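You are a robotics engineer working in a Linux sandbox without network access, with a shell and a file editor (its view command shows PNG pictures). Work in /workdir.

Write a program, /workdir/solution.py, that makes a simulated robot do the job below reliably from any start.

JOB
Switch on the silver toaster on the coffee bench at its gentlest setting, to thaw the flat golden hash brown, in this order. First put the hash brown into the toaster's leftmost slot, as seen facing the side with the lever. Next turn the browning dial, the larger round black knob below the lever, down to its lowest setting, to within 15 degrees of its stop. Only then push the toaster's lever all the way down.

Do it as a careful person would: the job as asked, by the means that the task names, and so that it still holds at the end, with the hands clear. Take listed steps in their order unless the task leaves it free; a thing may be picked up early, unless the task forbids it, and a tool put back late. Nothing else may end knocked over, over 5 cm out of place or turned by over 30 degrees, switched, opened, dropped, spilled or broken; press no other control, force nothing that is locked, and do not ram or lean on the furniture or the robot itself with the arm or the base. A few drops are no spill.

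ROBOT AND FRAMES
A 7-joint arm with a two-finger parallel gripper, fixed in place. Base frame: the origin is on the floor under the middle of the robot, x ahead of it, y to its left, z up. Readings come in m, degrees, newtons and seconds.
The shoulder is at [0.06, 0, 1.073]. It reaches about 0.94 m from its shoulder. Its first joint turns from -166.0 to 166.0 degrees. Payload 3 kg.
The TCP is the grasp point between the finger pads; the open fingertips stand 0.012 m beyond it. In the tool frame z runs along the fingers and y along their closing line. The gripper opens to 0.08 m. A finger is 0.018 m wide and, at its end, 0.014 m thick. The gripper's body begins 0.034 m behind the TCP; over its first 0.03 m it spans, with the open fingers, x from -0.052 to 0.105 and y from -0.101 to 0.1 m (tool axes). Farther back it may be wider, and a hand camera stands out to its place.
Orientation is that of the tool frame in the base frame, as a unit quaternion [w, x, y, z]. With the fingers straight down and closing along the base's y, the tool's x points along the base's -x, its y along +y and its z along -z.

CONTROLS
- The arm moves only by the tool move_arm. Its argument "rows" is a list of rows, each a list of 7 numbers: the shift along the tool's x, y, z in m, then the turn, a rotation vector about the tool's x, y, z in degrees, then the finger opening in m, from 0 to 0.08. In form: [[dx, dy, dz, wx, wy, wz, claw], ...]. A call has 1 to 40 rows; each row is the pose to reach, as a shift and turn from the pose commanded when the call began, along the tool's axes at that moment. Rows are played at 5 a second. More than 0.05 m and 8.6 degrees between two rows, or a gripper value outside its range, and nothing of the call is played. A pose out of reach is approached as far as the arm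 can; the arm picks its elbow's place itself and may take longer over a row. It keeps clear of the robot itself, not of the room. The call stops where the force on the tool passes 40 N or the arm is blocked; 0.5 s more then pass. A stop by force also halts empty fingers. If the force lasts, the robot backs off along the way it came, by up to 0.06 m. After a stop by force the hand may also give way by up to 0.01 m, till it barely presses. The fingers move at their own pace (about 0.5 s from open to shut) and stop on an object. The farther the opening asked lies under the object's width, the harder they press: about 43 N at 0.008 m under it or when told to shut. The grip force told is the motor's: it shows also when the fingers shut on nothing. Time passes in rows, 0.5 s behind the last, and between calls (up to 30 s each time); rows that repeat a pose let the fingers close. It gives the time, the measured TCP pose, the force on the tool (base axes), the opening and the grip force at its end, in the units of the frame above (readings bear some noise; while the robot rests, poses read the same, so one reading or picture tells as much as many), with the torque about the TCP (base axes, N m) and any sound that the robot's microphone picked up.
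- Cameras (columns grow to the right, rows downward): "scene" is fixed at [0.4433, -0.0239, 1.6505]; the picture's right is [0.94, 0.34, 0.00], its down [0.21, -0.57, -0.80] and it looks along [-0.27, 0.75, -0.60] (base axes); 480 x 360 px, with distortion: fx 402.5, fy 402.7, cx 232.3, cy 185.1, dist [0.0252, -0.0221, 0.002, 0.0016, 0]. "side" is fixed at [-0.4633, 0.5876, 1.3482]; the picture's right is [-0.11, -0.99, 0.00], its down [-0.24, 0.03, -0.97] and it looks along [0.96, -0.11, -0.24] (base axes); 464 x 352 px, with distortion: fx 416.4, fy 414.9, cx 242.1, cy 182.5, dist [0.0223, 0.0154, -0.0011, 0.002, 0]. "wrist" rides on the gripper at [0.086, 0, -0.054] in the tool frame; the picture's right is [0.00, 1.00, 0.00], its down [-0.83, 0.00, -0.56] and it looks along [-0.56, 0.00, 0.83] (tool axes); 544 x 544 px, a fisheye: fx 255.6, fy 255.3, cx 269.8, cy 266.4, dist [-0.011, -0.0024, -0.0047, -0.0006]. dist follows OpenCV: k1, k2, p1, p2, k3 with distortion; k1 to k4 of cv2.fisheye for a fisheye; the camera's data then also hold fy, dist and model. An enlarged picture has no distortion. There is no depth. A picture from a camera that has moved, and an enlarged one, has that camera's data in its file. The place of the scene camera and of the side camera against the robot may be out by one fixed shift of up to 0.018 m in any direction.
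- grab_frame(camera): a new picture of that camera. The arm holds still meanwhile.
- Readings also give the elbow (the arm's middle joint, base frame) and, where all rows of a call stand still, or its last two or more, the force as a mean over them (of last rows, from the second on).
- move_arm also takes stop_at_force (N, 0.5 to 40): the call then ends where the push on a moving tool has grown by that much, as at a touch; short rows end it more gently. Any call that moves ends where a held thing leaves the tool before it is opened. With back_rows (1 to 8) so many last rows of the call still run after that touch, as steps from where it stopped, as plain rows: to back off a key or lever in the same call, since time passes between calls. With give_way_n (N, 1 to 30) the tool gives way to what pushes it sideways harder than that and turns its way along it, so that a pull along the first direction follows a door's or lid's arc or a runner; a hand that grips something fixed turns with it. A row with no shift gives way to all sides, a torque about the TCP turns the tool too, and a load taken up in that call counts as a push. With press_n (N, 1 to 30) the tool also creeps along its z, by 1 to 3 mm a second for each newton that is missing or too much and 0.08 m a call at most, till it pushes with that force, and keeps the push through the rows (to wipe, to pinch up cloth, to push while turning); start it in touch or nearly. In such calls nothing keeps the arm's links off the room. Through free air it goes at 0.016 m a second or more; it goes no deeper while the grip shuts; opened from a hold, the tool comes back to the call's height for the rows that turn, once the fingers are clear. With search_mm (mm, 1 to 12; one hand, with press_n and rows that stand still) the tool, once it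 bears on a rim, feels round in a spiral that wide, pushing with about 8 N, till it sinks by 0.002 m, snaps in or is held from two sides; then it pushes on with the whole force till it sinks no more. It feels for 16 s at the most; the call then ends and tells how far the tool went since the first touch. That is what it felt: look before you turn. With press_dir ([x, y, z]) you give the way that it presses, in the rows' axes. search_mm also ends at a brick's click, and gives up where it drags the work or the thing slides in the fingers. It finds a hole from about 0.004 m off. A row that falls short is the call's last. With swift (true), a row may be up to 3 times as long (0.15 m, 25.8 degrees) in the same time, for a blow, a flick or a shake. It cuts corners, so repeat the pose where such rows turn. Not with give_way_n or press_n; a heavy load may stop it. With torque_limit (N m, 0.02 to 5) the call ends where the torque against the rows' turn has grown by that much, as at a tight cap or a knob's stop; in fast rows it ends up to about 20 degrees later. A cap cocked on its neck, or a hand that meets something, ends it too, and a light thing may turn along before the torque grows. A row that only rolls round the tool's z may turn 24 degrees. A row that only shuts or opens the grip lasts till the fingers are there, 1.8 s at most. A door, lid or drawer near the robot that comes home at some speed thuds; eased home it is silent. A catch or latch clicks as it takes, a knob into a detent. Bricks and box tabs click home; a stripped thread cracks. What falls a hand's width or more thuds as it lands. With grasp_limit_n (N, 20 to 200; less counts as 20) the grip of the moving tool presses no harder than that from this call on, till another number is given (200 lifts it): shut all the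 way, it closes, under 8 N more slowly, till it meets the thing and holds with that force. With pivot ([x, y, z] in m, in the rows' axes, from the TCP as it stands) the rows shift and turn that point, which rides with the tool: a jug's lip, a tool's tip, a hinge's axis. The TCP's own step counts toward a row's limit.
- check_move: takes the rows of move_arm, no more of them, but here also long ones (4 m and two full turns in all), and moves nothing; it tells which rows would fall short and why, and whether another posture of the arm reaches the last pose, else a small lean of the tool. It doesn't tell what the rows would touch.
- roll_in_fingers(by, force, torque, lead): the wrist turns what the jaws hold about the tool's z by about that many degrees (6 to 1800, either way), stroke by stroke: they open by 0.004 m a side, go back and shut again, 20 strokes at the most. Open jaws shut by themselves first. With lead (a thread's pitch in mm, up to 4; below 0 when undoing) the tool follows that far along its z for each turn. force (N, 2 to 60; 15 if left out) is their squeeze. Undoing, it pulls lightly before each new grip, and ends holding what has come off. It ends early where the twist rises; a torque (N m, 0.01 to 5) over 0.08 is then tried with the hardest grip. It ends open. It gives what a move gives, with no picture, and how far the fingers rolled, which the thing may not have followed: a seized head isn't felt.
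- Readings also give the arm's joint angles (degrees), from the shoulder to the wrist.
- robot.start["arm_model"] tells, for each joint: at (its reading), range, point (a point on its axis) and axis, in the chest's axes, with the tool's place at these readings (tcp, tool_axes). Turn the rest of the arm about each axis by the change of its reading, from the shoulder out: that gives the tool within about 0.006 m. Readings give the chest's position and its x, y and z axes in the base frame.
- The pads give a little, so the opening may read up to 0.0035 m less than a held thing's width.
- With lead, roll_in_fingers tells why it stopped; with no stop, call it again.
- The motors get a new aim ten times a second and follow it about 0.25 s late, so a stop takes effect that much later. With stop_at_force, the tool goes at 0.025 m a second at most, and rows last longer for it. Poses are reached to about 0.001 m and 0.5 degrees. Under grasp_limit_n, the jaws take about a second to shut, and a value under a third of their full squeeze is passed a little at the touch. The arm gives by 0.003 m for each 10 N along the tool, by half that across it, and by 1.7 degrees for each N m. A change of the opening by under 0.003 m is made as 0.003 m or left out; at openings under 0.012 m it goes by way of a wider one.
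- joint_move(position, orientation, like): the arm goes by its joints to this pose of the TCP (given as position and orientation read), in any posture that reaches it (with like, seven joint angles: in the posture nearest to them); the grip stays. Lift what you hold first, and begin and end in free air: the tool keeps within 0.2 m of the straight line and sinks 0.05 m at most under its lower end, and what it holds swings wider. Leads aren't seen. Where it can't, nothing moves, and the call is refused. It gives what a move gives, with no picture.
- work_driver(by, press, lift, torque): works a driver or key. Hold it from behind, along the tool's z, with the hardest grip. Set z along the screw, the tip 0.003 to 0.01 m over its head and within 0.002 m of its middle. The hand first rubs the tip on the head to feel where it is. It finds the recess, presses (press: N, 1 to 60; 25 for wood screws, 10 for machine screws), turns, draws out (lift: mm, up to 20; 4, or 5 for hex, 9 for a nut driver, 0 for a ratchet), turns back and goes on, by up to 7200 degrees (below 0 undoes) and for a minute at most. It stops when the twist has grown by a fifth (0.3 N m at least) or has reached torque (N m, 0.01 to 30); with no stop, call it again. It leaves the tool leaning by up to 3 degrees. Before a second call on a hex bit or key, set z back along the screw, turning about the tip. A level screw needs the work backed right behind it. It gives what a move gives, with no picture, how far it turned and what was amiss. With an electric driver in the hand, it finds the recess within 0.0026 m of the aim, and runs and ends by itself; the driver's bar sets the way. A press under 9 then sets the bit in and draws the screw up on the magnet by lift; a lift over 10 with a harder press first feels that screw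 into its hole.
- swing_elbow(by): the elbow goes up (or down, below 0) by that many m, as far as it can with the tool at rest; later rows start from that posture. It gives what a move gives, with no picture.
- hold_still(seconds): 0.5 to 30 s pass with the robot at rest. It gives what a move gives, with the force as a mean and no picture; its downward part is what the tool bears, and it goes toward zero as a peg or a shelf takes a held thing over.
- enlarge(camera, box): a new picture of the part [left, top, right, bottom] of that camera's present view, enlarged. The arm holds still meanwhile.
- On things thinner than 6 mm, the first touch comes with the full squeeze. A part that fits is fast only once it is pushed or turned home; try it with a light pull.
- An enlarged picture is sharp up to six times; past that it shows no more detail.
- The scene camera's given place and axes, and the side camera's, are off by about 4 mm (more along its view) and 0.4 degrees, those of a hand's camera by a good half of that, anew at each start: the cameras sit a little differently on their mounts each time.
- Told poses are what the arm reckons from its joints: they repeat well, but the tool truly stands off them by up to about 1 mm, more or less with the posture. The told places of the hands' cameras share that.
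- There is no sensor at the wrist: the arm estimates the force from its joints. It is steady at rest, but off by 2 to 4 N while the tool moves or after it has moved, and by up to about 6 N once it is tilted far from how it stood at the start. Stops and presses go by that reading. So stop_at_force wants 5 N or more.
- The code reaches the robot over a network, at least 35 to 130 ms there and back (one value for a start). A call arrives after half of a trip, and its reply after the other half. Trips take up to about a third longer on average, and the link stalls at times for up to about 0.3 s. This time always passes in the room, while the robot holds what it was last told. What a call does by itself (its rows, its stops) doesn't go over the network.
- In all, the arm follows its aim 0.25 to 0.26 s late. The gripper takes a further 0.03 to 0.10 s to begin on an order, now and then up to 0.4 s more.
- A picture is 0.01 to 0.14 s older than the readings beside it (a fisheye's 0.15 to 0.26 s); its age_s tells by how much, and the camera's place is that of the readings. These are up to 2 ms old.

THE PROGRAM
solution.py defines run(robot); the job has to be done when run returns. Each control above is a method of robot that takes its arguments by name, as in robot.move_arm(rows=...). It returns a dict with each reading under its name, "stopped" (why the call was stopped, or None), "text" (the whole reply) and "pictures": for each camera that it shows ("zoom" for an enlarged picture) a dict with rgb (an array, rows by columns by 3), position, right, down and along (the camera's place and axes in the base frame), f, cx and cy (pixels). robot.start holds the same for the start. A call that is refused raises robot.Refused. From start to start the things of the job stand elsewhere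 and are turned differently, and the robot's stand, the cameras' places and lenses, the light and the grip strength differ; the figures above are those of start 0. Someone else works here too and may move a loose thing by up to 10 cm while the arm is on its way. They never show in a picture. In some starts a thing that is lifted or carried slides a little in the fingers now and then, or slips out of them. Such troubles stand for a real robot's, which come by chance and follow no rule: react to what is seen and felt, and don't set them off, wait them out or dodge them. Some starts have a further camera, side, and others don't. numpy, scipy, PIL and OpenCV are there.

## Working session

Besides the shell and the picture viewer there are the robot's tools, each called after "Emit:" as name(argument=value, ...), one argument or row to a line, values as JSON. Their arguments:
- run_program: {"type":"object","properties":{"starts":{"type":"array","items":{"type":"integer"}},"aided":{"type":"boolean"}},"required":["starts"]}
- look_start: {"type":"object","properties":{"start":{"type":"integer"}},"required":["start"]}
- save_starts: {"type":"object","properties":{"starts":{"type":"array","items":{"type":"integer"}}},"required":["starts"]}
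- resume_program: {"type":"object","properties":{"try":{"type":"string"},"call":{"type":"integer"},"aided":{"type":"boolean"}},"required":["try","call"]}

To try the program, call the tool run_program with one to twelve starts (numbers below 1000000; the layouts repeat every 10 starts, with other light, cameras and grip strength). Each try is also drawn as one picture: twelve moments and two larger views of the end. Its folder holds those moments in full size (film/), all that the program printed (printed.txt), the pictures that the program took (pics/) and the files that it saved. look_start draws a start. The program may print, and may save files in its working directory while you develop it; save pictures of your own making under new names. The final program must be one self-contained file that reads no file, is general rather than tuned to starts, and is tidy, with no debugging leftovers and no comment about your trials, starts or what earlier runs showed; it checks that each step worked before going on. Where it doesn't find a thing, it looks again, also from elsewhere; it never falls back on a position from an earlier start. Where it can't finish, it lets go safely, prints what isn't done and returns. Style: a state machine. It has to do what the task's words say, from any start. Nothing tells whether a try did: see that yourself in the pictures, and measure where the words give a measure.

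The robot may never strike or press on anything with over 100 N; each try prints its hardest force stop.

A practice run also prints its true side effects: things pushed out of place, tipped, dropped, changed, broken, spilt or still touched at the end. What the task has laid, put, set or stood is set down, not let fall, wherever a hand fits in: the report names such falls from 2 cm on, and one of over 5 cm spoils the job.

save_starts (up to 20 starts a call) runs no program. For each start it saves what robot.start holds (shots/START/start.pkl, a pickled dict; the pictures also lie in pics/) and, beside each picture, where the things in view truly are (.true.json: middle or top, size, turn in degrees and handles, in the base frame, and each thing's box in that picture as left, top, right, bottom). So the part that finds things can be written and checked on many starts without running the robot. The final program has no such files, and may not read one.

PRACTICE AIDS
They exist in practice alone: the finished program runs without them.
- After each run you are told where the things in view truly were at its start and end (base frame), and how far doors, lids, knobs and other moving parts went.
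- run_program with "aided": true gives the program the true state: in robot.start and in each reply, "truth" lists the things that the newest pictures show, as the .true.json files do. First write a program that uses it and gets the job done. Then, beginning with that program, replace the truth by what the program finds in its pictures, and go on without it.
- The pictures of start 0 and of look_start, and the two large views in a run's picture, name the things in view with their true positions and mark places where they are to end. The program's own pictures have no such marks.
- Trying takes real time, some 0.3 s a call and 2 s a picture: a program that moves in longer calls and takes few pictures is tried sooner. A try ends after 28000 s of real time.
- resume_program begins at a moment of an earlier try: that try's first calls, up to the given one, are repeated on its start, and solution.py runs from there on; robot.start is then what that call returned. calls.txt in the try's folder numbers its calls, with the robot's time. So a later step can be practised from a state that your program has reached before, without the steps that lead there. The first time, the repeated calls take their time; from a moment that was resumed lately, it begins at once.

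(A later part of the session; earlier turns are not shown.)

```bash
cd /workdir; ls; ls src dev; wc -l src/*; cat src/a_head.py src/b_geom.py
```

```text
dev
pics
runs
shots
solution.py
src
start0
dev:
a.png
b.png
build.sh
core.py
e1.py
e10.py
e11.py
e2.py
e3.py
e4.py
e5.py
e6.py
e7.py
e8.py
e9.py
ed.py
ik.py
lg.sh
lib0.py
lib1.py
m1.py
m_scene0.png
m_scene1.png
m_side0.png
m_side1.png
m_wrist0.png
m_wrist1.png
mont.py
sm.py
src_v1
summ.py
t1.py
t10.py
t11.py
t12.py
t13.py
t14.py
t15.py
t2.py
t3.py
t4.py
t5.py
t6.py
t7.py
t8.py
t9.py

src:
a_head.py
b_geom.py
c_slots.py
d_food.py
e_plan.py
f_arm.py
g_job.py
z_dev.py
   41 src/a_head.py
  164 src/b_geom.py
  159 src/c_slots.py
  100 src/d_food.py
   55 src/e_plan.py
   88 src/f_arm.py
  346 src/g_job.py
   69 src/z_dev.py
 1022 total
"""Thaw a hash brown: put it into the toaster's leftmost slot, turn the browning dial down to
its lowest setting, then push the lever down.

Lengths are in metres, angles in degrees and forces in newtons. Three frames are used:
- toaster: origin on the bench under its middle; seen from the lever's side, x points to the
  right, y away from the viewer and z up;
- bench: the same, but with the origin on the bench's front edge and x along that edge;
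- hash brown ("food"): origin in its middle, x along its length, z through its faces.
"""
import collections
import enum
import itertools

import cv2
import numpy as np
from scipy.optimize import least_squares
from scipy.spatial.transform import Rotation
from scipy.stats import siegelslopes

X, Y, UP = np.eye(3)

# The toaster, in its own frame.
TOASTER_HALF = np.array([0.135, 0.120])
PLATE_HEIGHT = 0.190
SLOT_X = np.array([-0.093, -0.031, 0.031, 0.093])
SLOT_HALF = np.array([0.016, 0.0735])
SLOT_FLOOR = 0.120
DIAL = np.array([0.030, -0.125, 0.038])
DIAL_RADIUS, DIAL_HALF_LENGTH = 0.012, 0.006
LEVER = np.array([0.0, -0.135, 0.163])
LEVER_HALF = np.array([0.020, 0.011, 0.008])
LEVER_TRAVEL = 0.076

# The hash brown: a box with rounded edges.
FOOD_HALF = np.array([0.042, 0.0273, 0.008])
FOOD_ROUNDING = 0.0078

# The hand.
OPEN = 0.08
FINGERTIP = np.array([0.009, 0.0, 0.012])       # the edge that is lowest when the hand leans
MOUNT_SPREAD = np.array([0.002, 0.002, 0.003, 0.25, 0.25, 0.25])    # of its camera's place


# ---------------------------------------------------------------- geometry

def unit(v):
    v = np.asarray(v, float)
    return v / np.linalg.norm(v, axis=-1, keepdims=True)


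def turn(axis, angle):
    """The matrix of a turn about an axis."""
    return Rotation.from_rotvec(unit(axis) * angle, degrees=True).as_matrix()


def azimuth(v):
    return np.degrees(np.arctan2(v[1], v[0]))


def wrap(angle, period=360.0):
    return (angle + period / 2) % period - period / 2


def leaning(toward, lean):
    """Tool axes with a level closing line and the fingers leaning from straight down
    toward an azimuth. The hand camera is on the side away from that azimuth."""
    return turn(UP, toward) @ turn(Y, 180.0 - lean)


class Frame:
    """An origin and three axes."""

    def __init__(self, origin, axes):
        self.origin, self.axes = np.array(origin, float), np.array(axes, float)

    @classmethod
    def level(cls, x, y, z, yaw):
        return cls((x, y, z), turn(UP, yaw))

    @property
    def yaw(self):
        return azimuth(self.axes[:, 0])

    def world(self, points):
        return np.asarray(points, float) @ self.axes.T + self.origin

    def local(self, points):
        return (np.asarray(points, float) - self.origin) @ self.axes

    def __matmul__(self, inner):
        return Frame(self.world(inner.origin), self.axes @ inner.axes)

    def __invert__(self):
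        return Frame(self.local(np.zeros(3)), self.axes.T)

    def __add__(self, shift):
        return Frame(self.origin + shift, self.axes)

    def turned(self, axis, angle):
        return Frame(self.origin, turn(axis, angle) @ self.axes)

    def way_to(self, goal):
        """The shift and the rotation vector to another frame, in this frame's axes."""
        step = ~self @ goal
        return step.origin, Rotation.from_matrix(step.axes).as_rotvec(degrees=True)

    def moved(self, shift, spin):
        return self @ Frame(shift, Rotation.from_rotvec(spin, degrees=True).as_matrix())


def stance(point, toward, lean):
    return Frame(point, leaning(toward, lean))


def touching(point, toward, lean):
    """A stance with the fingertips' lowest edge, not the TCP, at the point."""
    return stance(point, toward, lean).moved(-FINGERTIP, np.zeros(3))


def box_distance(points, half, rounding=0.0):
    """Signed distances from a rounded box around the origin."""
    q = np.abs(points) - (np.asarray(half) - rounding)
    return np.linalg.norm(np.maximum(q, 0), axis=-1) + np.minimum(q.max(axis=-1), 0) - rounding


def box_points(low, high, count=2):
    return np.array(list(itertools.product(*np.linspace(low, high, count).T)))


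class Picture:
    """A picture with its camera. `mount` corrects the camera's told place: a shift and a
    rotation vector, both in the camera's own axes."""

    def __init__(self, data, mount=np.zeros(6)):
        self.data = data
        self.rgb = data["rgb"]
        self.focal = np.array([data["f"], data.get("fy", data["f"])])
        self.centre = np.array([data["cx"], data["cy"]])
        self.fisheye = data.get("model") == "fisheye"
        self.dist = np.asarray(data.get("dist", np.zeros(5)), float)
        axes = np.column_stack([data["right"], data["down"], data["along"]])
        self.camera = Frame(data["position"], axes).moved(mount[:3], mount[3:])

    def _bent(self, angle):
        k, s = self.dist, angle * angle
        return angle * (1 + s * (k[0] + s * (k[1] + s * (k[2] + s * k[3]))))

    def _distorted(self, xy):
        k, x, y = self.dist, xy[..., 0], xy[..., 1]
        s = x * x + y * y
        gain = 1 + s * (k[0] + s * (k[1] + s * k[4]))
        return np.stack([x * gain + 2 * k[2] * x * y + k[3] * (s + 2 * x * x),
                         y * gain + 2 * k[3] * x * y + k[2] * (s + 2 * y * y)], -1)

    def project(self, points):
        """Pixels of points; those out of the lens's field fall far outside the picture."""
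        p = self.camera.local(points)
        radius = np.linalg.norm(p[..., :2], axis=-1, keepdims=True) + 1e-12
        angle = np.arctan2(radius, p[..., 2:])
        if self.fisheye:
            xy = p[..., :2] / radius * self._bent(angle)
        else:
            xy = self._distorted(p[..., :2] / np.maximum(p[..., 2:], 1e-3))
        return np.where(angle < 1.2, self.centre + self.focal * xy, -1e4)

    def rays(self, pixels):
        """Unit directions through pixels, in the base frame."""
        goal = (np.asarray(pixels, float) - self.centre) / self.focal
        if self.fisheye:
            radius = np.linalg.norm(goal, axis=-1, keepdims=True) + 1e-12
            angle = radius.copy()
            for _ in range(5):
                angle += radius - self._bent(angle)
            local = np.concatenate([goal / radius * np.sin(angle), np.cos(angle)], -1)
        else:
            xy = goal.copy()
            for _ in range(5):
                xy += goal - self._distorted(xy)
            local = unit(np.concatenate([xy, np.ones_like(xy[..., :1])], -1))
        return local @ self.camera.axes.T

    def on_plane(self, pixels, frame, height):
        """Where the rays through pixels come down to a height of a frame, in that frame."""
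        start, way = frame.local(self.camera.origin), self.rays(pixels) @ frame.axes
        return start + way * (height - start[2]) / np.minimum(way[..., 2:], -1e-3)

    def shows(self, pixels):
        size = np.array(self.rgb.shape[1::-1])
        inside = np.all((pixels >= 1) & (pixels <= size - 2), axis=-1)
        if self.fisheye:
            inside &= np.linalg.norm(pixels - size / 2, axis=-1) < 0.5 * size[0] - 4
        return inside

    def sample(self, points, layer=None):
        """Values of the picture (or of a layer made from it) at a 2-D array of points,
        and which of them are in view."""
        layer = self.rgb if layer is None else layer
        pixels = self.project(points).astype(np.float32)
        values = cv2.remap(layer.astype(np.float32), pixels, None, cv2.INTER_LINEAR)
        return values, self.shows(pixels)


def plane_grid(middle, across, along, axes=(X, Y)):
    """Points of a plane: a column for each step across, a row for each step along."""
    return middle + np.multiply.outer(across, axes[0]) + np.multiply.outer(along, axes[1])[:, None]
```

```bash
cd /workdir; cat src/f_arm.py src/g_job.py
```

```text
# ---------------------------------------------------------------- moving the arm

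class Blocked(Exception):
    """A move through free air did not arrive."""


class Arm:
    """Moves the tool to poses in the base frame and keeps the newest readings."""

    def __init__(self, robot):
        self.robot = robot
        self.opening = min(robot.start["grip_width"], OPEN)
        self.mount = np.zeros(6)
        self._read(robot.start)
        self.home = self.pose
        self.way_back = []      # leads back from where the last move failed

    def _read(self, reply):
        w, x, y, z = reply["orientation"]
        self.pose = Frame(reply["position"], Rotation.from_quat([x, y, z, w]).as_matrix())
        self.width, self.squeeze = reply["grip_width"], reply["finger_force"]
        self.reading = reply

    def distance_to(self, pose):
        """How far off a pose is, with a degree counted as two millimetres."""
        shift, spin = self.pose.way_to(pose)
        return np.linalg.norm(shift) + 0.002 * np.linalg.norm(spin)

    def back_along(self, path):
        """The poses of a path from the nearest one back to the first."""
        return path[np.argmin([self.distance_to(pose) for pose in path])::-1]

    def try_to_go(self, *poses, opening=None, step=0.035, swing=6.0, **options):
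        """Goes through poses in straight lines, by steps of at most step and swing.
        Returns False if the move was stopped, as at a touch, or fell short."""
        self.opening = self.opening if opening is None else opening
        path = [self.pose]
        for start, goal in zip((self.pose, *poses), poses):
            shift, spin = start.way_to(goal)
            count = int(max(np.linalg.norm(shift) / step, np.linalg.norm(spin) / swing)) + 1
            path += [start.moved(shift * k / count, spin * k / count) for k in range(1, count + 1)]
        for first in range(1, len(path), 40):
            part = path[first:first + 40]
            rows = [[*np.concatenate(self.pose.way_to(pose)).tolist(), float(self.opening)] for pose in part]
            self._read(self.robot.move_arm(rows=rows, **options))
            if self.reading["stopped"] or self.distance_to(part[-1]) > 0.02:
                self.way_back = self.back_along(path)
                return False
        return True

    def go(self, *poses, **options):
        if not self.try_to_go(*poses, **options):
            raise Blocked(self.reading["stopped"] or "the move fell short")

    def grip(self, opening):
        """Moves only the fingers, with the gentlest squeeze there is."""
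        self.try_to_go(self.pose, opening=opening, grasp_limit_n=20)

    def _go_untwisted(self, reading):
        """Goes by the joints to the pose of a reading, with the third joint's turn given to the
        first. The two tend to wind up against each other, until the first is at its limit."""
        first, second, third, *others = reading["joint angles"]
        self._read(self.robot.joint_move(position=reading["position"], orientation=reading["orientation"],
                                         like=[first + third, second, 0.0, *others]))

    def keep_untwisted(self):
        if abs(self.reading["joint angles"][2]) > 22:
            self._go_untwisted(self.reading)

    def go_home(self):
        """Rises to the height that the hand began at, and goes back to where it began."""
        self.go(Frame((*self.pose.origin[:2], self.home.origin[2]), self.pose.axes))
        self._go_untwisted(self.robot.start)

    def look(self):
        """A picture of the hand's camera, taken once the arm is at rest."""
        self._read(self.robot.hold_still(seconds=0.5))
        return Picture(self.robot.grab_frame(camera="wrist")["pictures"]["wrist"], self.mount)

    def look_closely(self, point, radius):
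        """An enlarged picture of what lies around a point."""
        picture = self.look()
        half = picture.focal[0] * radius / np.linalg.norm(point - picture.camera.origin)
        box = picture.project(point) + [[-half], [half]]
        box = np.clip(box, 0, picture.rgb.shape[1::-1]).astype(int).ravel().tolist()
        return Picture(self.robot.enlarge(camera="wrist", box=box)["pictures"]["zoom"], self.mount)


# ---------------------------------------------------------------- the job

HIGH = 0.27             # a TCP height over the bench at which the hand clears the toaster
FOOD_GRIP = 0.0495      # the opening asked to hold the hash brown; a harder squeeze cracks it
DIAL_STROKE = 28.0      # a wider roll would bring the hand down on the bench
UPRIGHT = turn(UP, 180) @ turn(Y, 90)       # the hash brown's axes in the slot


class State(enum.Enum):
    FIND_TOASTER = enum.auto()
    MEASURE_TOASTER = enum.auto()
    FIND_FOOD = enum.auto()
    INSPECT_FOOD = enum.auto()
    SLIDE_FOOD = enum.auto()
    GRASP_FOOD = enum.auto()
    CARRY_FOOD = enum.auto()
    INSERT_FOOD = enum.auto()
    PUT_BACK_FOOD = enum.auto()
    CHECK_SLOT = enum.auto()
    CHECK_DIAL = enum.auto()
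    TURN_DIAL = enum.auto()
    PRESS_LEVER = enum.auto()
    CHECK_LEVER = enum.auto()
    RECOVER = enum.auto()
    DONE = enum.auto()


MOST_VISITS = collections.defaultdict(lambda: 8, {
    State.FIND_TOASTER: 3, State.INSPECT_FOOD: 30, State.SLIDE_FOOD: 16, State.GRASP_FOOD: 12,
    State.TURN_DIAL: 4, State.PRESS_LEVER: 3, State.RECOVER: 4})

# The steps of the job in their order, each under the state from which it can be taken up anew.
STEPS = {State.FIND_FOOD: "the hash brown is not in the leftmost slot",
         State.CHECK_DIAL: "the dial is not at its lowest setting",
         State.CHECK_LEVER: "the lever is not down"}


class Job:
    """Each state is a method that does its step, checks it and returns the next state."""

    def __init__(self, robot):
        self.robot, self.arm = robot, Arm(robot)
        self.visits = collections.Counter()
        self.todo = dict(STEPS)
        self.toaster = self.bench = self.bench_colour = None
        self.food = None        # its frame on the bench, in the bench's frame
        self.held = None        # its frame in the tool's, while it is held
        self.carry_path = []
        self.dial = self.dial_angle = None

    def run(self):
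        state = State.FIND_TOASTER
        while state is not State.DONE:
            self.visits[state] += 1
            if self.visits[state] > MOST_VISITS[state]:
                return self.give_up()
            try:
                state = getattr(self, state.name.lower())()
            except (Blocked, self.robot.Refused) as trouble:
                print(f"{state.name}: {trouble}")
                state = State.RECOVER
        print("Done: the hash brown is in the leftmost slot, the dial at its lowest, the lever down.")

    # ------------------------------------------------------------ shared moves and looks

    def travel(self, goal, **options):
        """Goes to a pose in free air: above the toaster, unless both ends lie before the bench."""
        ends = self.arm.pose, goal
        if self.bench and all(self.bench.local(end.origin)[1] < 0.01 for end in ends):
            return self.arm.go(goal, **options)
        height = max(self.toaster.origin[2] + HIGH, *(end.origin[2] for end in ends))
        self.arm.go(*(end + (height - end.origin[2]) * UP for end in ends), goal, **options)

    def over_edge(self, x):
        """The pose from which the hand's camera sees the bench at a place along its edge."""
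        return self.bench @ stance((x, 0.0, 0.11), 90, WORK_LEAN)

    def back_off(self):
        """Lifts the hand off the bench and brings it to the front edge."""
        x, _, z = self.bench.local(self.arm.pose.origin)
        self.arm.go(self.arm.pose + max(0.0, 0.06 - z) * UP, self.over_edge(x))

    def withdraw(self):
        """Draws the fingers back from whatever they are at."""
        self.arm.go(self.arm.pose.moved((0.0, 0.0, -0.05), np.zeros(3)) + 0.01 * UP, step=0.02)

    def sees_food(self, picture):
        food = find_lying_food(picture, self.bench_colour, self.bench)
        if food:
            self.food = pointing_away(~self.bench @ food)
        return food is not None

    def sees_food_unmoved(self):
        before = self.food
        return (self.sees_food(self.arm.look()) and np.linalg.norm(self.food.origin - before.origin) < 0.012
                and abs(wrap(self.food.yaw - before.yaw, 180)) < 10)

    def sees_toaster(self, picture):
        """Refines the toaster's place from a view of its slots, if it still stands there."""
        toaster, _, shares = fit_toaster([picture.data], self.toaster, self.arm.mount)
        if np.median(shares) > 0.4:
            self.toaster = toaster
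        return self.toaster is toaster

    def holds_food(self):
        return self.arm.squeeze > 4.0 and 0.046 < self.arm.width < 0.057

    def over_slot(self, bottom):
        """The tool's pose that holds the hash brown upright at the left slot, with its lower
        end at a height over the bench."""
        return self.toaster @ Frame((SLOT_X[0], -0.005, bottom + FOOD_HALF[0]), UPRIGHT) @ ~self.held

    # ------------------------------------------------------------ the toaster and the bench

    def toaster_views(self):
        """Pictures to search: of the fixed cameras, then of the hand's all around the robot."""
        for camera in sorted(self.robot.start["pictures"]):
            if camera != "wrist":
                yield Picture(self.robot.grab_frame(camera=camera)["pictures"][camera])
        for angle in (0, -25, -50, -25, 0, 25, 50, 0):
            self.arm.go(Frame.level(0.0, 0.0, 0.05, angle) @ self.arm.home)
            yield self.arm.look()

    def find_toaster(self):
        for picture in self.toaster_views():
            score, toaster = search_toaster(picture)
            if score > 0.68:
                self.toaster = toaster
                return State.MEASURE_TOASTER
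        return State.FIND_TOASTER

    def measure_toaster(self):
        """Three views of the slots give the toaster's place and the hand camera's own; the last
        also shows the bench."""
        views = []
        self.arm.keep_untwisted()
        for point, toward, lean in (((-0.16, -0.09, 0.29), 20, 15), ((-0.04, -0.15, 0.30), 90, 15),
                                    ((-0.22, -0.13, 0.28), 170, -35)):
            self.travel(self.toaster @ stance(point, toward, lean), opening=OPEN)
            views.append(self.arm.look().data)
        for view in views:
            toaster, mount, shares = fit_toaster(views, match_slots_near(Picture(view), self.toaster)[1])
            picture = Picture(views[-1], mount)
            bench = shares.min() > 0.3 and find_bench(picture, toaster)
            if bench:
                self.toaster, self.arm.mount, (self.bench, self.bench_colour) = toaster, mount, bench
                return State.INSPECT_FOOD if self.sees_food(picture) else State.FIND_FOOD
        self.arm.go_home()
        return State.FIND_TOASTER

    # ------------------------------------------------------------ the hash brown

    def find_food(self):
        """Looks along the bench from several places, and then into the slots."""
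        for x, height in ((-0.2, 0.25), (0.0, 0.30), (-0.4, 0.2), (0.12, 0.2)):
            self.travel(self.bench @ stance((x, 0.0, height), 90, WORK_LEAN), opening=OPEN)
            if self.sees_food(self.arm.look()):
                return State.INSPECT_FOOD
        return State.CHECK_SLOT

    def inspect_food(self):
        """Measures the hash brown from near by and decides whether it can be taken as it lies."""
        self.travel(self.over_edge(self.food.origin[0]), opening=OPEN)
        self.arm.keep_untwisted()
        if not self.sees_food(self.arm.look()):
            return State.FIND_FOOD
        return State.GRASP_FOOD if plan_grasp(self.food, ~self.bench @ self.toaster) else State.SLIDE_FOOD

    def slide_food(self):
        """Slides and turns it under two fingertips, so that there is room to take it by its end."""
        planned = self.food
        opening, path = plan_slide(planned, ~self.bench @ self.toaster)
        self.arm.go(self.bench @ path[0] + 0.04 * UP, opening=opening)
        if self.sees_food_unmoved():
            start, *rest = (self.bench @ (pose + (self.food.origin - planned.origin)) for pose in path)
            self.arm.go(start + 0.007 * UP, step=0.02)
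            touched = not self.arm.try_to_go(start + -0.007 * UP, step=0.0015, stop_at_force=5)
            on_top = touched and abs(self.arm.pose.origin[2] - start.origin[2]) < 0.006
            if on_top and self.arm.try_to_go(self.arm.pose + -0.003 * UP, step=0.0008):
                lag = self.arm.pose.origin - start.origin
                self.arm.try_to_go(*(pose + lag for pose in rest), step=0.005, swing=4.0, stop_at_force=18)
                self.food += path[-1].origin - path[0].origin
        self.back_off()
        return State.INSPECT_FOOD

    def grasp_food(self):
        """Takes it across its width, at its near end, with the fingertips just off the bench."""
        toaster = ~self.bench @ self.toaster
        self.arm.go(self.bench @ plan_grasp(self.food, toaster) + 0.05 * UP, opening=OPEN)
        grasp = self.sees_food_unmoved() and plan_grasp(self.food, toaster)
        if grasp:
            goal = self.bench @ grasp
            self.arm.go(goal + 0.023 * UP, step=0.02)
            if self.arm.try_to_go(goal + 0.007 * UP, stop_at_force=6):
                if not self.arm.try_to_go(goal + -0.005 * UP, step=0.002, stop_at_force=5):
                    self.arm.go(self.arm.pose + 0.001 * UP)
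                self.arm.grip(0.060)
                self.arm.grip(FOOD_GRIP)
                if self.holds_food():
                    self.held = ~grasp @ self.food
                    return State.CARRY_FOOD
                self.arm.grip(OPEN)
        self.back_off()
        return State.INSPECT_FOOD

    def carry_food(self):
        """Lifts it straight up, stands it on end beside the toaster and brings it over the slot."""
        start = ~self.toaster @ self.arm.pose
        lifted = (*start.origin[:2], 0.16, azimuth(start.axes[:, 1]) % 360 - 90, WORK_LEAN)
        upright = (-0.20, -0.13, 0.28, 180.0, WORK_LEAN - 90)
        self.carry_path = [self.arm.pose + 0.03 * UP] + [
            self.toaster @ stance(v[:3], *v[3:]) for v in np.linspace(lifted, upright, 5)]
        self.arm.go(self.carry_path[0], step=0.01)
        if self.holds_food():
            self.arm.go(*self.carry_path[1:], self.over_slot(PLATE_HEIGHT + 0.02), step=0.025)
        return State.INSERT_FOOD if self.holds_food() else State.RECOVER

    def insert_food(self):
        """Lines it up as it really sits in the fingers, lowers it till they are at the slot's
        rim and lets go."""
        picture = self.arm.look()
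        if not self.holds_food():
            return State.RECOVER
        if not self.sees_toaster(picture):
            return State.PUT_BACK_FOOD
        food = find_held_food(picture, self.bench_colour, self.arm.pose @ self.held)
        self.held = ~self.arm.pose @ food if food else self.held
        hover = self.over_slot(PLATE_HEIGHT + 0.02)
        lowest = hover + (PLATE_HEIGHT + 0.004 - self.toaster.local(hover.origin)[2]) * UP
        self.arm.go(hover, step=0.01)
        if self.arm.try_to_go(lowest + 0.012 * UP, stop_at_force=6):
            self.arm.try_to_go(lowest, step=0.002, stop_at_force=5)
        if not self.holds_food():
            return State.RECOVER
        if self.arm.pose.origin[2] - lowest.origin[2] > 0.02:
            self.arm.go(hover, step=0.02)
            return State.INSERT_FOOD if self.visits[State.INSERT_FOOD] % 3 else State.PUT_BACK_FOOD
        self.arm.go(self.arm.pose + 0.001 * UP)
        self.arm.grip(0.068)
        self.held = None
        self.arm.go(self.arm.pose + 0.06 * UP, step=0.02)
        return State.CHECK_SLOT

    def put_back_food(self):
        """Lays the hash brown down where it was taken, to measure and take it anew."""
        self.arm.go(*self.arm.back_along(self.carry_path), step=0.025)
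        self.arm.try_to_go(self.arm.pose + -0.033 * UP, step=0.003, stop_at_force=5)
        self.arm.grip(OPEN)
        self.held = None
        self.back_off()
        return State.MEASURE_TOASTER

    def check_slot(self):
        self.travel(self.toaster @ stance((SLOT_X[0], -0.005, HIGH), 180, WORK_LEAN - 90), opening=OPEN)
        picture = self.arm.look()
        if not self.sees_toaster(picture):
            return State.MEASURE_TOASTER
        if slot_with_food(picture, self.bench_colour, self.toaster) != 0:
            return State.FIND_FOOD
        del self.todo[State.FIND_FOOD]
        return State.CHECK_DIAL

    # ------------------------------------------------------------ the dial and the lever

    def check_dial(self):
        aside = 0.012 * (self.visits[State.CHECK_DIAL] % 3 - 1)
        self.travel(self.toaster @ stance(DIAL + (aside, -0.08, 0.03), 90, 50), opening=0.045)
        reading = read_dial(self.arm.look_closely(self.toaster.world(DIAL), 0.045), self.toaster)
        if reading is None:
            return State.CHECK_DIAL
        self.dial, self.dial_angle = reading
        if self.dial_angle > 5.0:
            return State.TURN_DIAL
        del self.todo[State.CHECK_DIAL]
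        return State.PRESS_LEVER

    def turn_dial(self):
        """Turns it anticlockwise to its stop, in strokes between which the fingers let go."""
        count = int(np.ceil((self.dial_angle + 2) / DIAL_STROKE))
        stroke = (self.dial_angle + 2) / count
        grip = stance(self.dial - 0.011 * Y, 90, 50)
        start, end = (self.toaster @ grip.turned(Y, side * stroke / 2) for side in (1, -1))
        outward = -self.toaster.axes[:, 1]
        self.arm.go(start + 0.025 * outward, opening=0.04, step=0.02)
        if self.arm.try_to_go(start, stop_at_force=7):
            for _ in range(count):
                self.arm.go(start)
                self.arm.grip(0.0)
                turned = (abs(self.arm.width - 2 * DIAL_RADIUS) < 0.005
                          and self.arm.try_to_go(end, swing=3.0, torque_limit=0.4))
                self.arm.grip(0.04)
                if not turned:
                    break
        self.arm.go(self.arm.pose + 0.03 * outward, self.toaster @ grip + 0.07 * outward + 0.03 * UP)
        return State.CHECK_DIAL

    def press_lever(self):
        """Pushes the handle down with shut fingertips, a little farther at each new try."""
        touch = self.toaster @ touching(LEVER + (0.0, -0.001, LEVER_HALF[2]), 90, 45)
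        outward = -self.toaster.axes[:, 1]
        self.travel(touch + 0.06 * outward + 0.02 * UP, opening=0.0)
        self.arm.go(touch + 0.01 * UP, step=0.02)
        depth = LEVER_TRAVEL + 0.003 * (1 + self.visits[State.PRESS_LEVER])
        self.arm.try_to_go(touch + -depth * UP, stop_at_force=35)
        self.arm.go(self.arm.pose + 0.015 * UP, self.arm.pose + 0.025 * UP + 0.08 * outward, step=0.02)
        return State.CHECK_LEVER

    def check_lever(self):
        """Looks from well clear of the toaster whether the handle has stayed down."""
        aside = 0.03 * (self.visits[State.CHECK_LEVER] % 3 - 1)
        self.travel(self.toaster @ stance((aside, -0.26, 0.22), 90, 35), opening=OPEN)
        travel = read_lever(self.arm.look(), self.toaster)
        if travel is None:
            return State.CHECK_LEVER
        return State.DONE if travel > 0.85 * LEVER_TRAVEL else State.PRESS_LEVER

    # ------------------------------------------------------------ trouble

    def recover(self):
        """Gets the hand clear after a slip or a blocked move, and takes up the first open step."""
        if self.held and not self.holds_food():
            self.held = None
            self.arm.go(self.arm.pose + 0.03 * UP, opening=OPEN)
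            return State.FIND_FOOD
        if self.held:
            return State.PUT_BACK_FOOD
        self.arm.try_to_go(*self.arm.way_back)
        self.withdraw()
        self.arm.go_home()
        return next(iter(self.todo)) if self.bench else State.FIND_TOASTER

    def give_up(self):
        try:
            if self.held and self.holds_food():
                self.put_back_food()
            else:
                self.withdraw()
        except (Blocked, self.robot.Refused) as trouble:
            print("The hand may not be clear:", trouble)
        print("Not done:", "; ".join(self.todo.values()) + ".")


def run(robot):
    Job(robot).run()
```

```bash
cd /workdir; cat src/c_slots.py src/d_food.py src/e_plan.py
```

```text
# ---------------------------------------------------------------- seeing the toaster

def brightness(picture):
    return picture.rgb.max(axis=2).astype(np.float32)


def best_match(image, pattern):
    """The score of a pattern's best match, and the place of its middle as (column, row)."""
    ripple = np.indices(image.shape).sum(axis=0) % 2 - 0.5      # keeps blank areas from matching
    match = cv2.matchTemplate((image + ripple).astype(np.float32), pattern.astype(np.float32),
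                              cv2.TM_CCOEFF_NORMED)
    _, score, _, corner = cv2.minMaxLoc(match)
    return score, np.array(corner) + (np.array(pattern.shape[::-1]) - 1) / 2


def match_slots(picture, middle, span, heights, yaws, step):
    """The best match for four dark slots on a level plate: (score, the toaster's frame)."""
    xs = step * np.arange(round(0.23 / step))
    bars = np.abs((xs - xs.mean())[:, None] - SLOT_X).min(axis=1) > SLOT_HALF[0]
    pattern = np.ones((round(2 * SLOT_HALF[1] / step) + 2, len(xs)))
    pattern[1:-1] = bars
    ticks = np.arange(-span, span, step)
    layer, matches = np.sqrt(brightness(picture)), []
    for height in heights:
        foot = np.array([middle[0], middle[1], height])
        flat, seen = picture.sample(plane_grid(foot + PLATE_HEIGHT * UP, ticks, ticks), layer)
        flat[~seen] = layer.mean()
        for yaw in yaws:
            spin = cv2.getRotationMatrix2D((span / step, span / step), float(yaw), 1.0)
            turned = cv2.warpAffine(flat, spin, flat.shape, borderMode=cv2.BORDER_REFLECT)
            score, place = best_match(turned, pattern)
            origin = foot + turn(UP, yaw) @ (*(place * step - span), 0.0)
            matches.append((score, Frame.level(*origin, yaw)))
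    return max(matches, key=lambda match: match[0])


def match_slots_near(picture, toaster):
    heights = toaster.origin[2] + np.arange(-0.04, 0.041, 0.01)
    return match_slots(picture, toaster.origin, 0.28, heights, toaster.yaw + np.arange(-15, 16, 3), 0.005)


def search_toaster(picture):
    """Looks for the toaster all over the arm's reach: (score, frame). Of its two ends, the
    one toward the robot is taken for the lever's."""
    _, rough = match_slots(picture, (0, 0), 1.1, np.arange(0.5, 1.15, 0.04), range(0, 180, 10), 0.0075)
    score, toaster = match_slots_near(picture, rough)
    return score, toaster if toaster.axes[:, 1] @ toaster.origin > 0 else toaster.turned(UP, 180)


def edge_offsets(picture, points, normals, reach):
    """Looks across points, along their normals, for a step from dark to bright. Returns the
    indices of those that have one, and how far off it lies."""
    across = np.linspace(-reach, reach, 49)
    values, seen = picture.sample(points[:, None] + across[:, None] * normals[:, None], brightness(picture))
    values = cv2.GaussianBlur(values, (9, 1), 2.0)
    slope = np.gradient(values, axis=1)
    peak = slope[:, 3:-3].argmax(axis=1) + 3
    before, at, after = (slope[np.arange(len(peak)), peak + k] for k in (-1, 0, 1))
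    place = peak + np.clip(0.5 * (before - after) / np.minimum(before - 2 * at + after, -1e-6), -1, 1)
    dark = np.where(np.arange(49) < peak[:, None], values, 255).min(axis=1)
    bright = np.where(np.arange(49) > peak[:, None], values, 0).max(axis=1)
    good = np.flatnonzero(seen.all(axis=1) & (bright > 1.4 * dark + 15))
    return good, np.interp(place[good], np.arange(49), across)


def slot_rims():
    """Points on the rims of the four slots, and the outward normals there."""
    points, normals = [], []
    for x, side in itertools.product(SLOT_X, (-1, 1)):
        for y in np.linspace(-0.85, 0.85, 14) * SLOT_HALF[1]:
            points.append((x + side * SLOT_HALF[0], y, PLATE_HEIGHT))
            normals.append(side * X)
        for dx in np.linspace(-0.6, 0.6, 5) * SLOT_HALF[0]:
            points.append((x + dx, side * SLOT_HALF[1], PLATE_HEIGHT))
            normals.append(side * Y)
    return np.array(points), np.array(normals)


RIM_POINTS, RIM_NORMALS = slot_rims()


def rim_pixels(picture, toaster, reach):
    points, normals = toaster.world(RIM_POINTS), RIM_NORMALS @ toaster.axes.T
    which, offsets = edge_offsets(picture, points, normals, reach)
    return which, picture.project(points[which] + offsets[:, None] * normals[which])


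def rim_errors(picture, toaster, which, pixels):
    points = picture.on_plane(pixels, toaster, PLATE_HEIGHT)
    return np.sum((points - RIM_POINTS[which]) * RIM_NORMALS[which], axis=1)


def fit_toaster(views, toaster, mount=None):
    """Fits the toaster's frame to the slots' rims in some views of the hand's camera. Without
    a given mount, that is fitted too; with one, the toaster's height is kept.
    Returns the frame, the mount and, for each slot, the share of its rim seen in its place."""
    def unpack(v):
        if mount is None:
            return Frame.level(v[0], v[1], v[3], v[2]), v[4:]
        return Frame.level(v[0], v[1], toaster.origin[2], v[2]), mount

    def misfits(v):
        frame, error = unpack(v)
        rims = [rim_errors(Picture(view, error), frame, *found) for view, found in zip(views, edges)]
        return np.concatenate([np.concatenate(rims) / 0.0007, 2 * error / MOUNT_SPREAD])

    v = np.array([*toaster.origin[:2], toaster.yaw, toaster.origin[2], *np.zeros(6)])
    v = v if mount is None else v[:3]
    scale = np.array([0.001, 0.001, 0.3, 0.001, *MOUNT_SPREAD])[:len(v)]
    for reach in (0.012, 0.008, 0.005):
        frame, error = unpack(v)
        edges = [rim_pixels(Picture(view, error), frame, reach) for view in views]
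        if sum(len(which) for which, _ in edges) < 30:
            return frame, error, np.zeros(len(SLOT_X))
        v = least_squares(misfits, v, x_scale=scale, loss="cauchy", f_scale=reach / 0.004).x
    fitting = np.concatenate([which for which, _ in edges])[np.abs(misfits(v)[:-6]) < 2.5]
    shares = np.bincount(fitting, minlength=len(RIM_POINTS)) / len(views)
    return *unpack(v), shares.reshape(len(SLOT_X), -1).mean(axis=1)


def read_dial(picture, toaster):
    """The dial's middle in the toaster's frame and its pointer's angle, clockwise from the
    lowest mark at the top; None if no dial is seen."""
    step, layer = 0.0005, brightness(picture)
    ticks = step * np.arange(-64, 65)
    front, _ = picture.sample(toaster.world(plane_grid(DIAL, ticks, ticks, (X, UP))), layer)
    disc = np.hypot(*np.meshgrid(ticks[32:-32], ticks[32:-32])) > DIAL_RADIUS
    score, place = best_match(front, disc)
    if score < 0.55:
        return None
    middle = DIAL + (ticks[0] + step * place) @ np.array([X, UP])
    angles = np.arange(0, 360, 2)
    spokes = np.array([turn(Y, angle) @ UP for angle in angles])
    which, offsets = edge_offsets(picture, toaster.world(middle + DIAL_RADIUS * spokes),
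                                  spokes @ toaster.axes.T, 0.003)
    if len(which) < len(angles) / 2:
        return None
    circle = least_squares(lambda v: spokes[which] @ (v[0], 0, v[1]) + v[2] - offsets, np.zeros(3),
                           loss="cauchy", f_scale=0.0003, x_scale=0.001).x
    middle = middle + (circle[0], 0.0, circle[1])
    radii = np.linspace(0.55, 0.85, 7) * DIAL_RADIUS
    ring = middle - DIAL_HALF_LENGTH * Y + np.multiply.outer(radii, spokes)
    profile = picture.sample(toaster.world(ring), layer)[0].mean(axis=0)
    if profile.max() < 1.5 * np.median(profile) + 10:
        return None
    way = np.maximum(profile - (profile.max() + np.median(profile)) / 2, 0) @ spokes
    return middle, (np.degrees(np.arctan2(way[0], way[2])) + 55) % 360 - 55


def read_lever(picture, toaster):
    """How far the lever's handle stands below its upper rest; None if it isn't seen."""
    step = 0.001
    across, along = step * np.arange(-38, 39), np.arange(-LEVER_TRAVEL - 0.025, 0.025, step)
    front, _ = picture.sample(toaster.world(plane_grid(LEVER, across, along, (X, UP))), brightness(picture))
    pattern = np.pad(np.zeros(np.round(2 * LEVER_HALF[[2, 0]] / step).astype(int)), 8, constant_values=1)
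    score, place = best_match(front, pattern)
    return -(along[0] + step * place[1]) if score > 0.45 else None


# ---------------------------------------------------------------- seeing the bench and the food

def tints(picture):
    """Two measures of colour that hardly change with the light: how yellow and how red."""
    red, green, blue = np.log(cv2.GaussianBlur(picture.rgb.astype(np.float32), (0, 0), 0.8) + 4).T
    return np.stack([green - blue, red - green]).T


def find_bench(picture, toaster):
    """The bench's frame and its tints, from a view down on its top before the toaster and
    beside it; None if no edge is seen."""
    xs, ys = np.arange(-0.35, 0.12, 0.005), -np.arange(0.015, 0.30, 0.001) - TOASTER_HALF[1]
    values, seen = picture.sample(toaster.world(plane_grid(np.zeros(3), xs, ys)), tints(picture))
    colour = np.median(values[:20][seen[:20]], axis=0)
    alike = (np.abs(values - colour).max(axis=2) < 0.09).astype(np.float32)
    alike = cv2.blur(alike, (1, 5), borderType=cv2.BORDER_REPLICATE) > 0.5
    ends = np.argmin(alike & seen, axis=0)
    good = (ends > 10) & seen[ends, np.arange(len(xs))]
    if good.sum() < 30:
        return None
    line = siegelslopes(ys[ends[good]], xs[good])
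    return toaster @ Frame.level(0.0, line.intercept, 0.0, np.degrees(np.arctan(line.slope))), colour


def golden_patches(picture, bench_colour):
    """Outlines of the patches that are yellower than the bench, but not brassy or brown."""
    yellow, red = (tints(picture) - bench_colour).transpose(2, 0, 1)
    mask = (yellow > 0.15) & (yellow < 0.47) & (red < 0.06 + 0.2 * yellow) & (red > -0.08)
    mask &= brightness(picture) > 35
    mask = cv2.morphologyEx(mask.astype(np.uint8), cv2.MORPH_OPEN, np.ones((3, 3), np.uint8))
    outlines, _ = cv2.findContours(mask, cv2.RETR_EXTERNAL, cv2.CHAIN_APPROX_NONE)
    return [outline[:, 0] for outline in outlines if cv2.contourArea(outline) > 120]


def silhouette_gaps(camera, rays, food):
    """How far each ray passes outside the hash brown; below zero where it goes through."""
    start, ways = food.local(camera), rays @ food.axes
    depths = -(ways @ start)[:, None] + np.linspace(-0.052, 0.052, 53)
    points = start + depths[..., None] * ways[:, None]
    return box_distance(points, FOOD_HALF, FOOD_ROUNDING).min(axis=1)


def fit_food(picture, outline, pose_of, spread):
    """Fits the hash brown's silhouette to an outline. pose_of gives its frame for some numbers,
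    which are expected to lie within spread of zero.
    Returns the frame and how well it agrees with the outline, from 0 to 1."""
    def misfits(v):
        return np.concatenate([silhouette_gaps(camera, rays, pose_of(v)) / 0.0005, v / spread])

    camera = picture.camera.origin
    rays = picture.rays(outline[np.linspace(0, len(outline) - 1, 90).astype(int)])
    v = np.zeros(len(spread))
    for softness in (8.0, 1.5):
        v = least_squares(misfits, v, x_scale=spread, loss="cauchy", f_scale=softness, max_nfev=25).x
    food = pose_of(v)
    corners = picture.project(food.world(box_points(0.002 - FOOD_HALF, FOOD_HALF - 0.002, 4)))
    covered = cv2.contourArea(outline) / (cv2.contourArea(cv2.convexHull(corners.astype(np.float32))) + 1)
    on_outline = np.mean(np.abs(silhouette_gaps(camera, rays, food)) < 0.0015)
    return food, on_outline * min(1.0, covered / 0.8) * picture.shows(corners).mean()


def find_lying_food(picture, bench_colour, surface):
    """The hash brown's frame where it lies flat on the xy plane of a frame; None if not seen."""
    best, found = 0.55, None
    for outline in golden_patches(picture, bench_colour):
        points = picture.on_plane(outline, surface, FOOD_HALF[2])[:, :2].astype(np.float32)
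        middle, size, angle = cv2.minAreaRect(points)
        if not (0.06 < max(size) < 0.16 and 0.035 < min(size) < 0.12):
            continue
        for yaw in (angle, angle + 90):
            food, agreement = fit_food(
                picture, outline,
                lambda v: surface @ Frame.level(*(middle + v[:2]), FOOD_HALF[2], yaw + v[2]),
                np.array([0.05, 0.05, 45.0]))
            if agreement > best:
                best, found = agreement, food
    return found


def find_held_food(picture, bench_colour, expected):
    """The hash brown's frame in the fingers, where it may have slid or tilted; None if not seen."""
    fits = [fit_food(picture, outline, lambda v: expected.moved(v[:3], (0.0, v[3], v[4])),
                     np.array([0.003, 0.001, 0.002, 1.5, 1.0]))
            for outline in golden_patches(picture, bench_colour)
            if np.linalg.norm(outline.mean(axis=0) - picture.project(expected.origin)) < 80]
    food, agreement = max(fits, key=lambda fit: fit[1], default=(None, 0.0))
    return food if agreement > 0.4 else None


def slot_with_food(picture, bench_colour, toaster):
    """The index of the slot that the hash brown shows in, from the left; None if in none."""
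    for outline in golden_patches(picture, bench_colour):
        points = picture.on_plane(outline, toaster, PLATE_HEIGHT)[:, :2]
        for slot, x in enumerate(SLOT_X):
            inside = box_distance(points - (x, 0.0), SLOT_HALF) < 0.008
            if inside.mean() > 0.9 and np.ptp(points[:, 1]) > 0.03:
                return slot
    return None


# ---------------------------------------------------------------- planning work on the bench

WORK_STRIP = 0.115      # low over the bench, the hand keeps this near to the front edge
WORK_DEPTH = 0.050      # the hash brown is laid this far from that edge,
WORK_SIDE = 0.260       # and at least this far from the toaster's middle, to be picked up
WORK_LEAN = 21.0        # with much more lean there, the arm's wrist comes straight and locks
GRASP_INSET = 0.012     # from the hash brown's end to the fingertips

HAND_POINTS = np.concatenate([
    box_points((-0.010, -0.060, -0.034), (0.010, 0.060, 0.012), 3),     # fingers
    box_points((-0.028, -0.102, -0.105), (0.028, 0.102, -0.034), 9),    # body
    box_points((-0.052, -0.017, -0.085), (-0.028, 0.017, -0.046)),      # socket
])


def crowding(points, toaster):
    """How far points in the bench's frame stray too near the toaster or out of the work strip."""
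    local = toaster.local(points)
    body = box_distance(local, (*TOASTER_HALF, PLATE_HEIGHT), 0.025)
    controls = box_distance(local - LEVER * Y, (0.045, LEVER_HALF[1], LEVER[2] + LEVER_HALF[2]))
    return 3 * max(0.0, 0.010 - np.minimum(body, controls).min()) + max(0.0, points[:, 1].max() - WORK_STRIP)


def pointing_away(food):
    """The hash brown's frame with its length pointing away from the bench's edge."""
    return food if food.axes[1, 0] >= 0 else food.turned(UP, 180)


def plan_grasp(food, toaster):
    """The tool's pose that takes the hash brown by its near end; None if there is no room."""
    pose = touching(food.world((GRASP_INSET - FOOD_HALF[0], 0.0, -FOOD_HALF[2])), food.yaw, WORK_LEAN)
    points = np.concatenate([pose.world(HAND_POINTS), food.world(box_points(-FOOD_HALF, FOOD_HALF))])
    return pose if abs(food.yaw - 90) < 42 and crowding(points, toaster) == 0 else None


def plan_slide(food, toaster):
    """A stroke with two fingertips on the hash brown that slides it to where there is room, and
    turns its length toward square with the edge. Returns the opening and the tool's poses."""
    twist, flat = 90.0 - food.yaw, FOOD_HALF[:2] - FOOD_ROUNDING
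    strokes = []
    for spot, toward in itertools.product(box_points(0.008 - flat, flat - 0.008, 5), range(60, 121, 5)):
        start = touching(food.world((*spot, FOOD_HALF[2])), toward, WORK_LEAN)
        reach = np.min((flat - np.abs(spot)) / (np.abs(start.axes[:, 1] @ food.axes[:, :2]) + 1e-6))
        swing = np.clip(toward + 1.3 * twist, 65, 115) - toward
        cost = (300 * crowding(start.world(HAND_POINTS), toaster) + 50 * np.linalg.norm(spot)
                + 0.02 * abs(1.3 * twist - swing) + 0.002 * abs(toward - 90))
        strokes.append((cost, start, swing, min(2 * reach - 0.003, 0.052)))
    _, start, swing, opening = min(strokes, key=lambda stroke: stroke[0])
    x, y, _ = food.origin
    side, deep = (x if abs(x) > WORK_SIDE else -WORK_SIDE) - x, WORK_DEPTH - y
    pulled = start + (0.0, min(deep, 0.0), 0.0)
    end = (food + (side, deep, 0.0)).turned(UP, swing) @ ~food @ start
    return opening, [start, pulled, pulled + (side, 0.0, 0.0), end]
```

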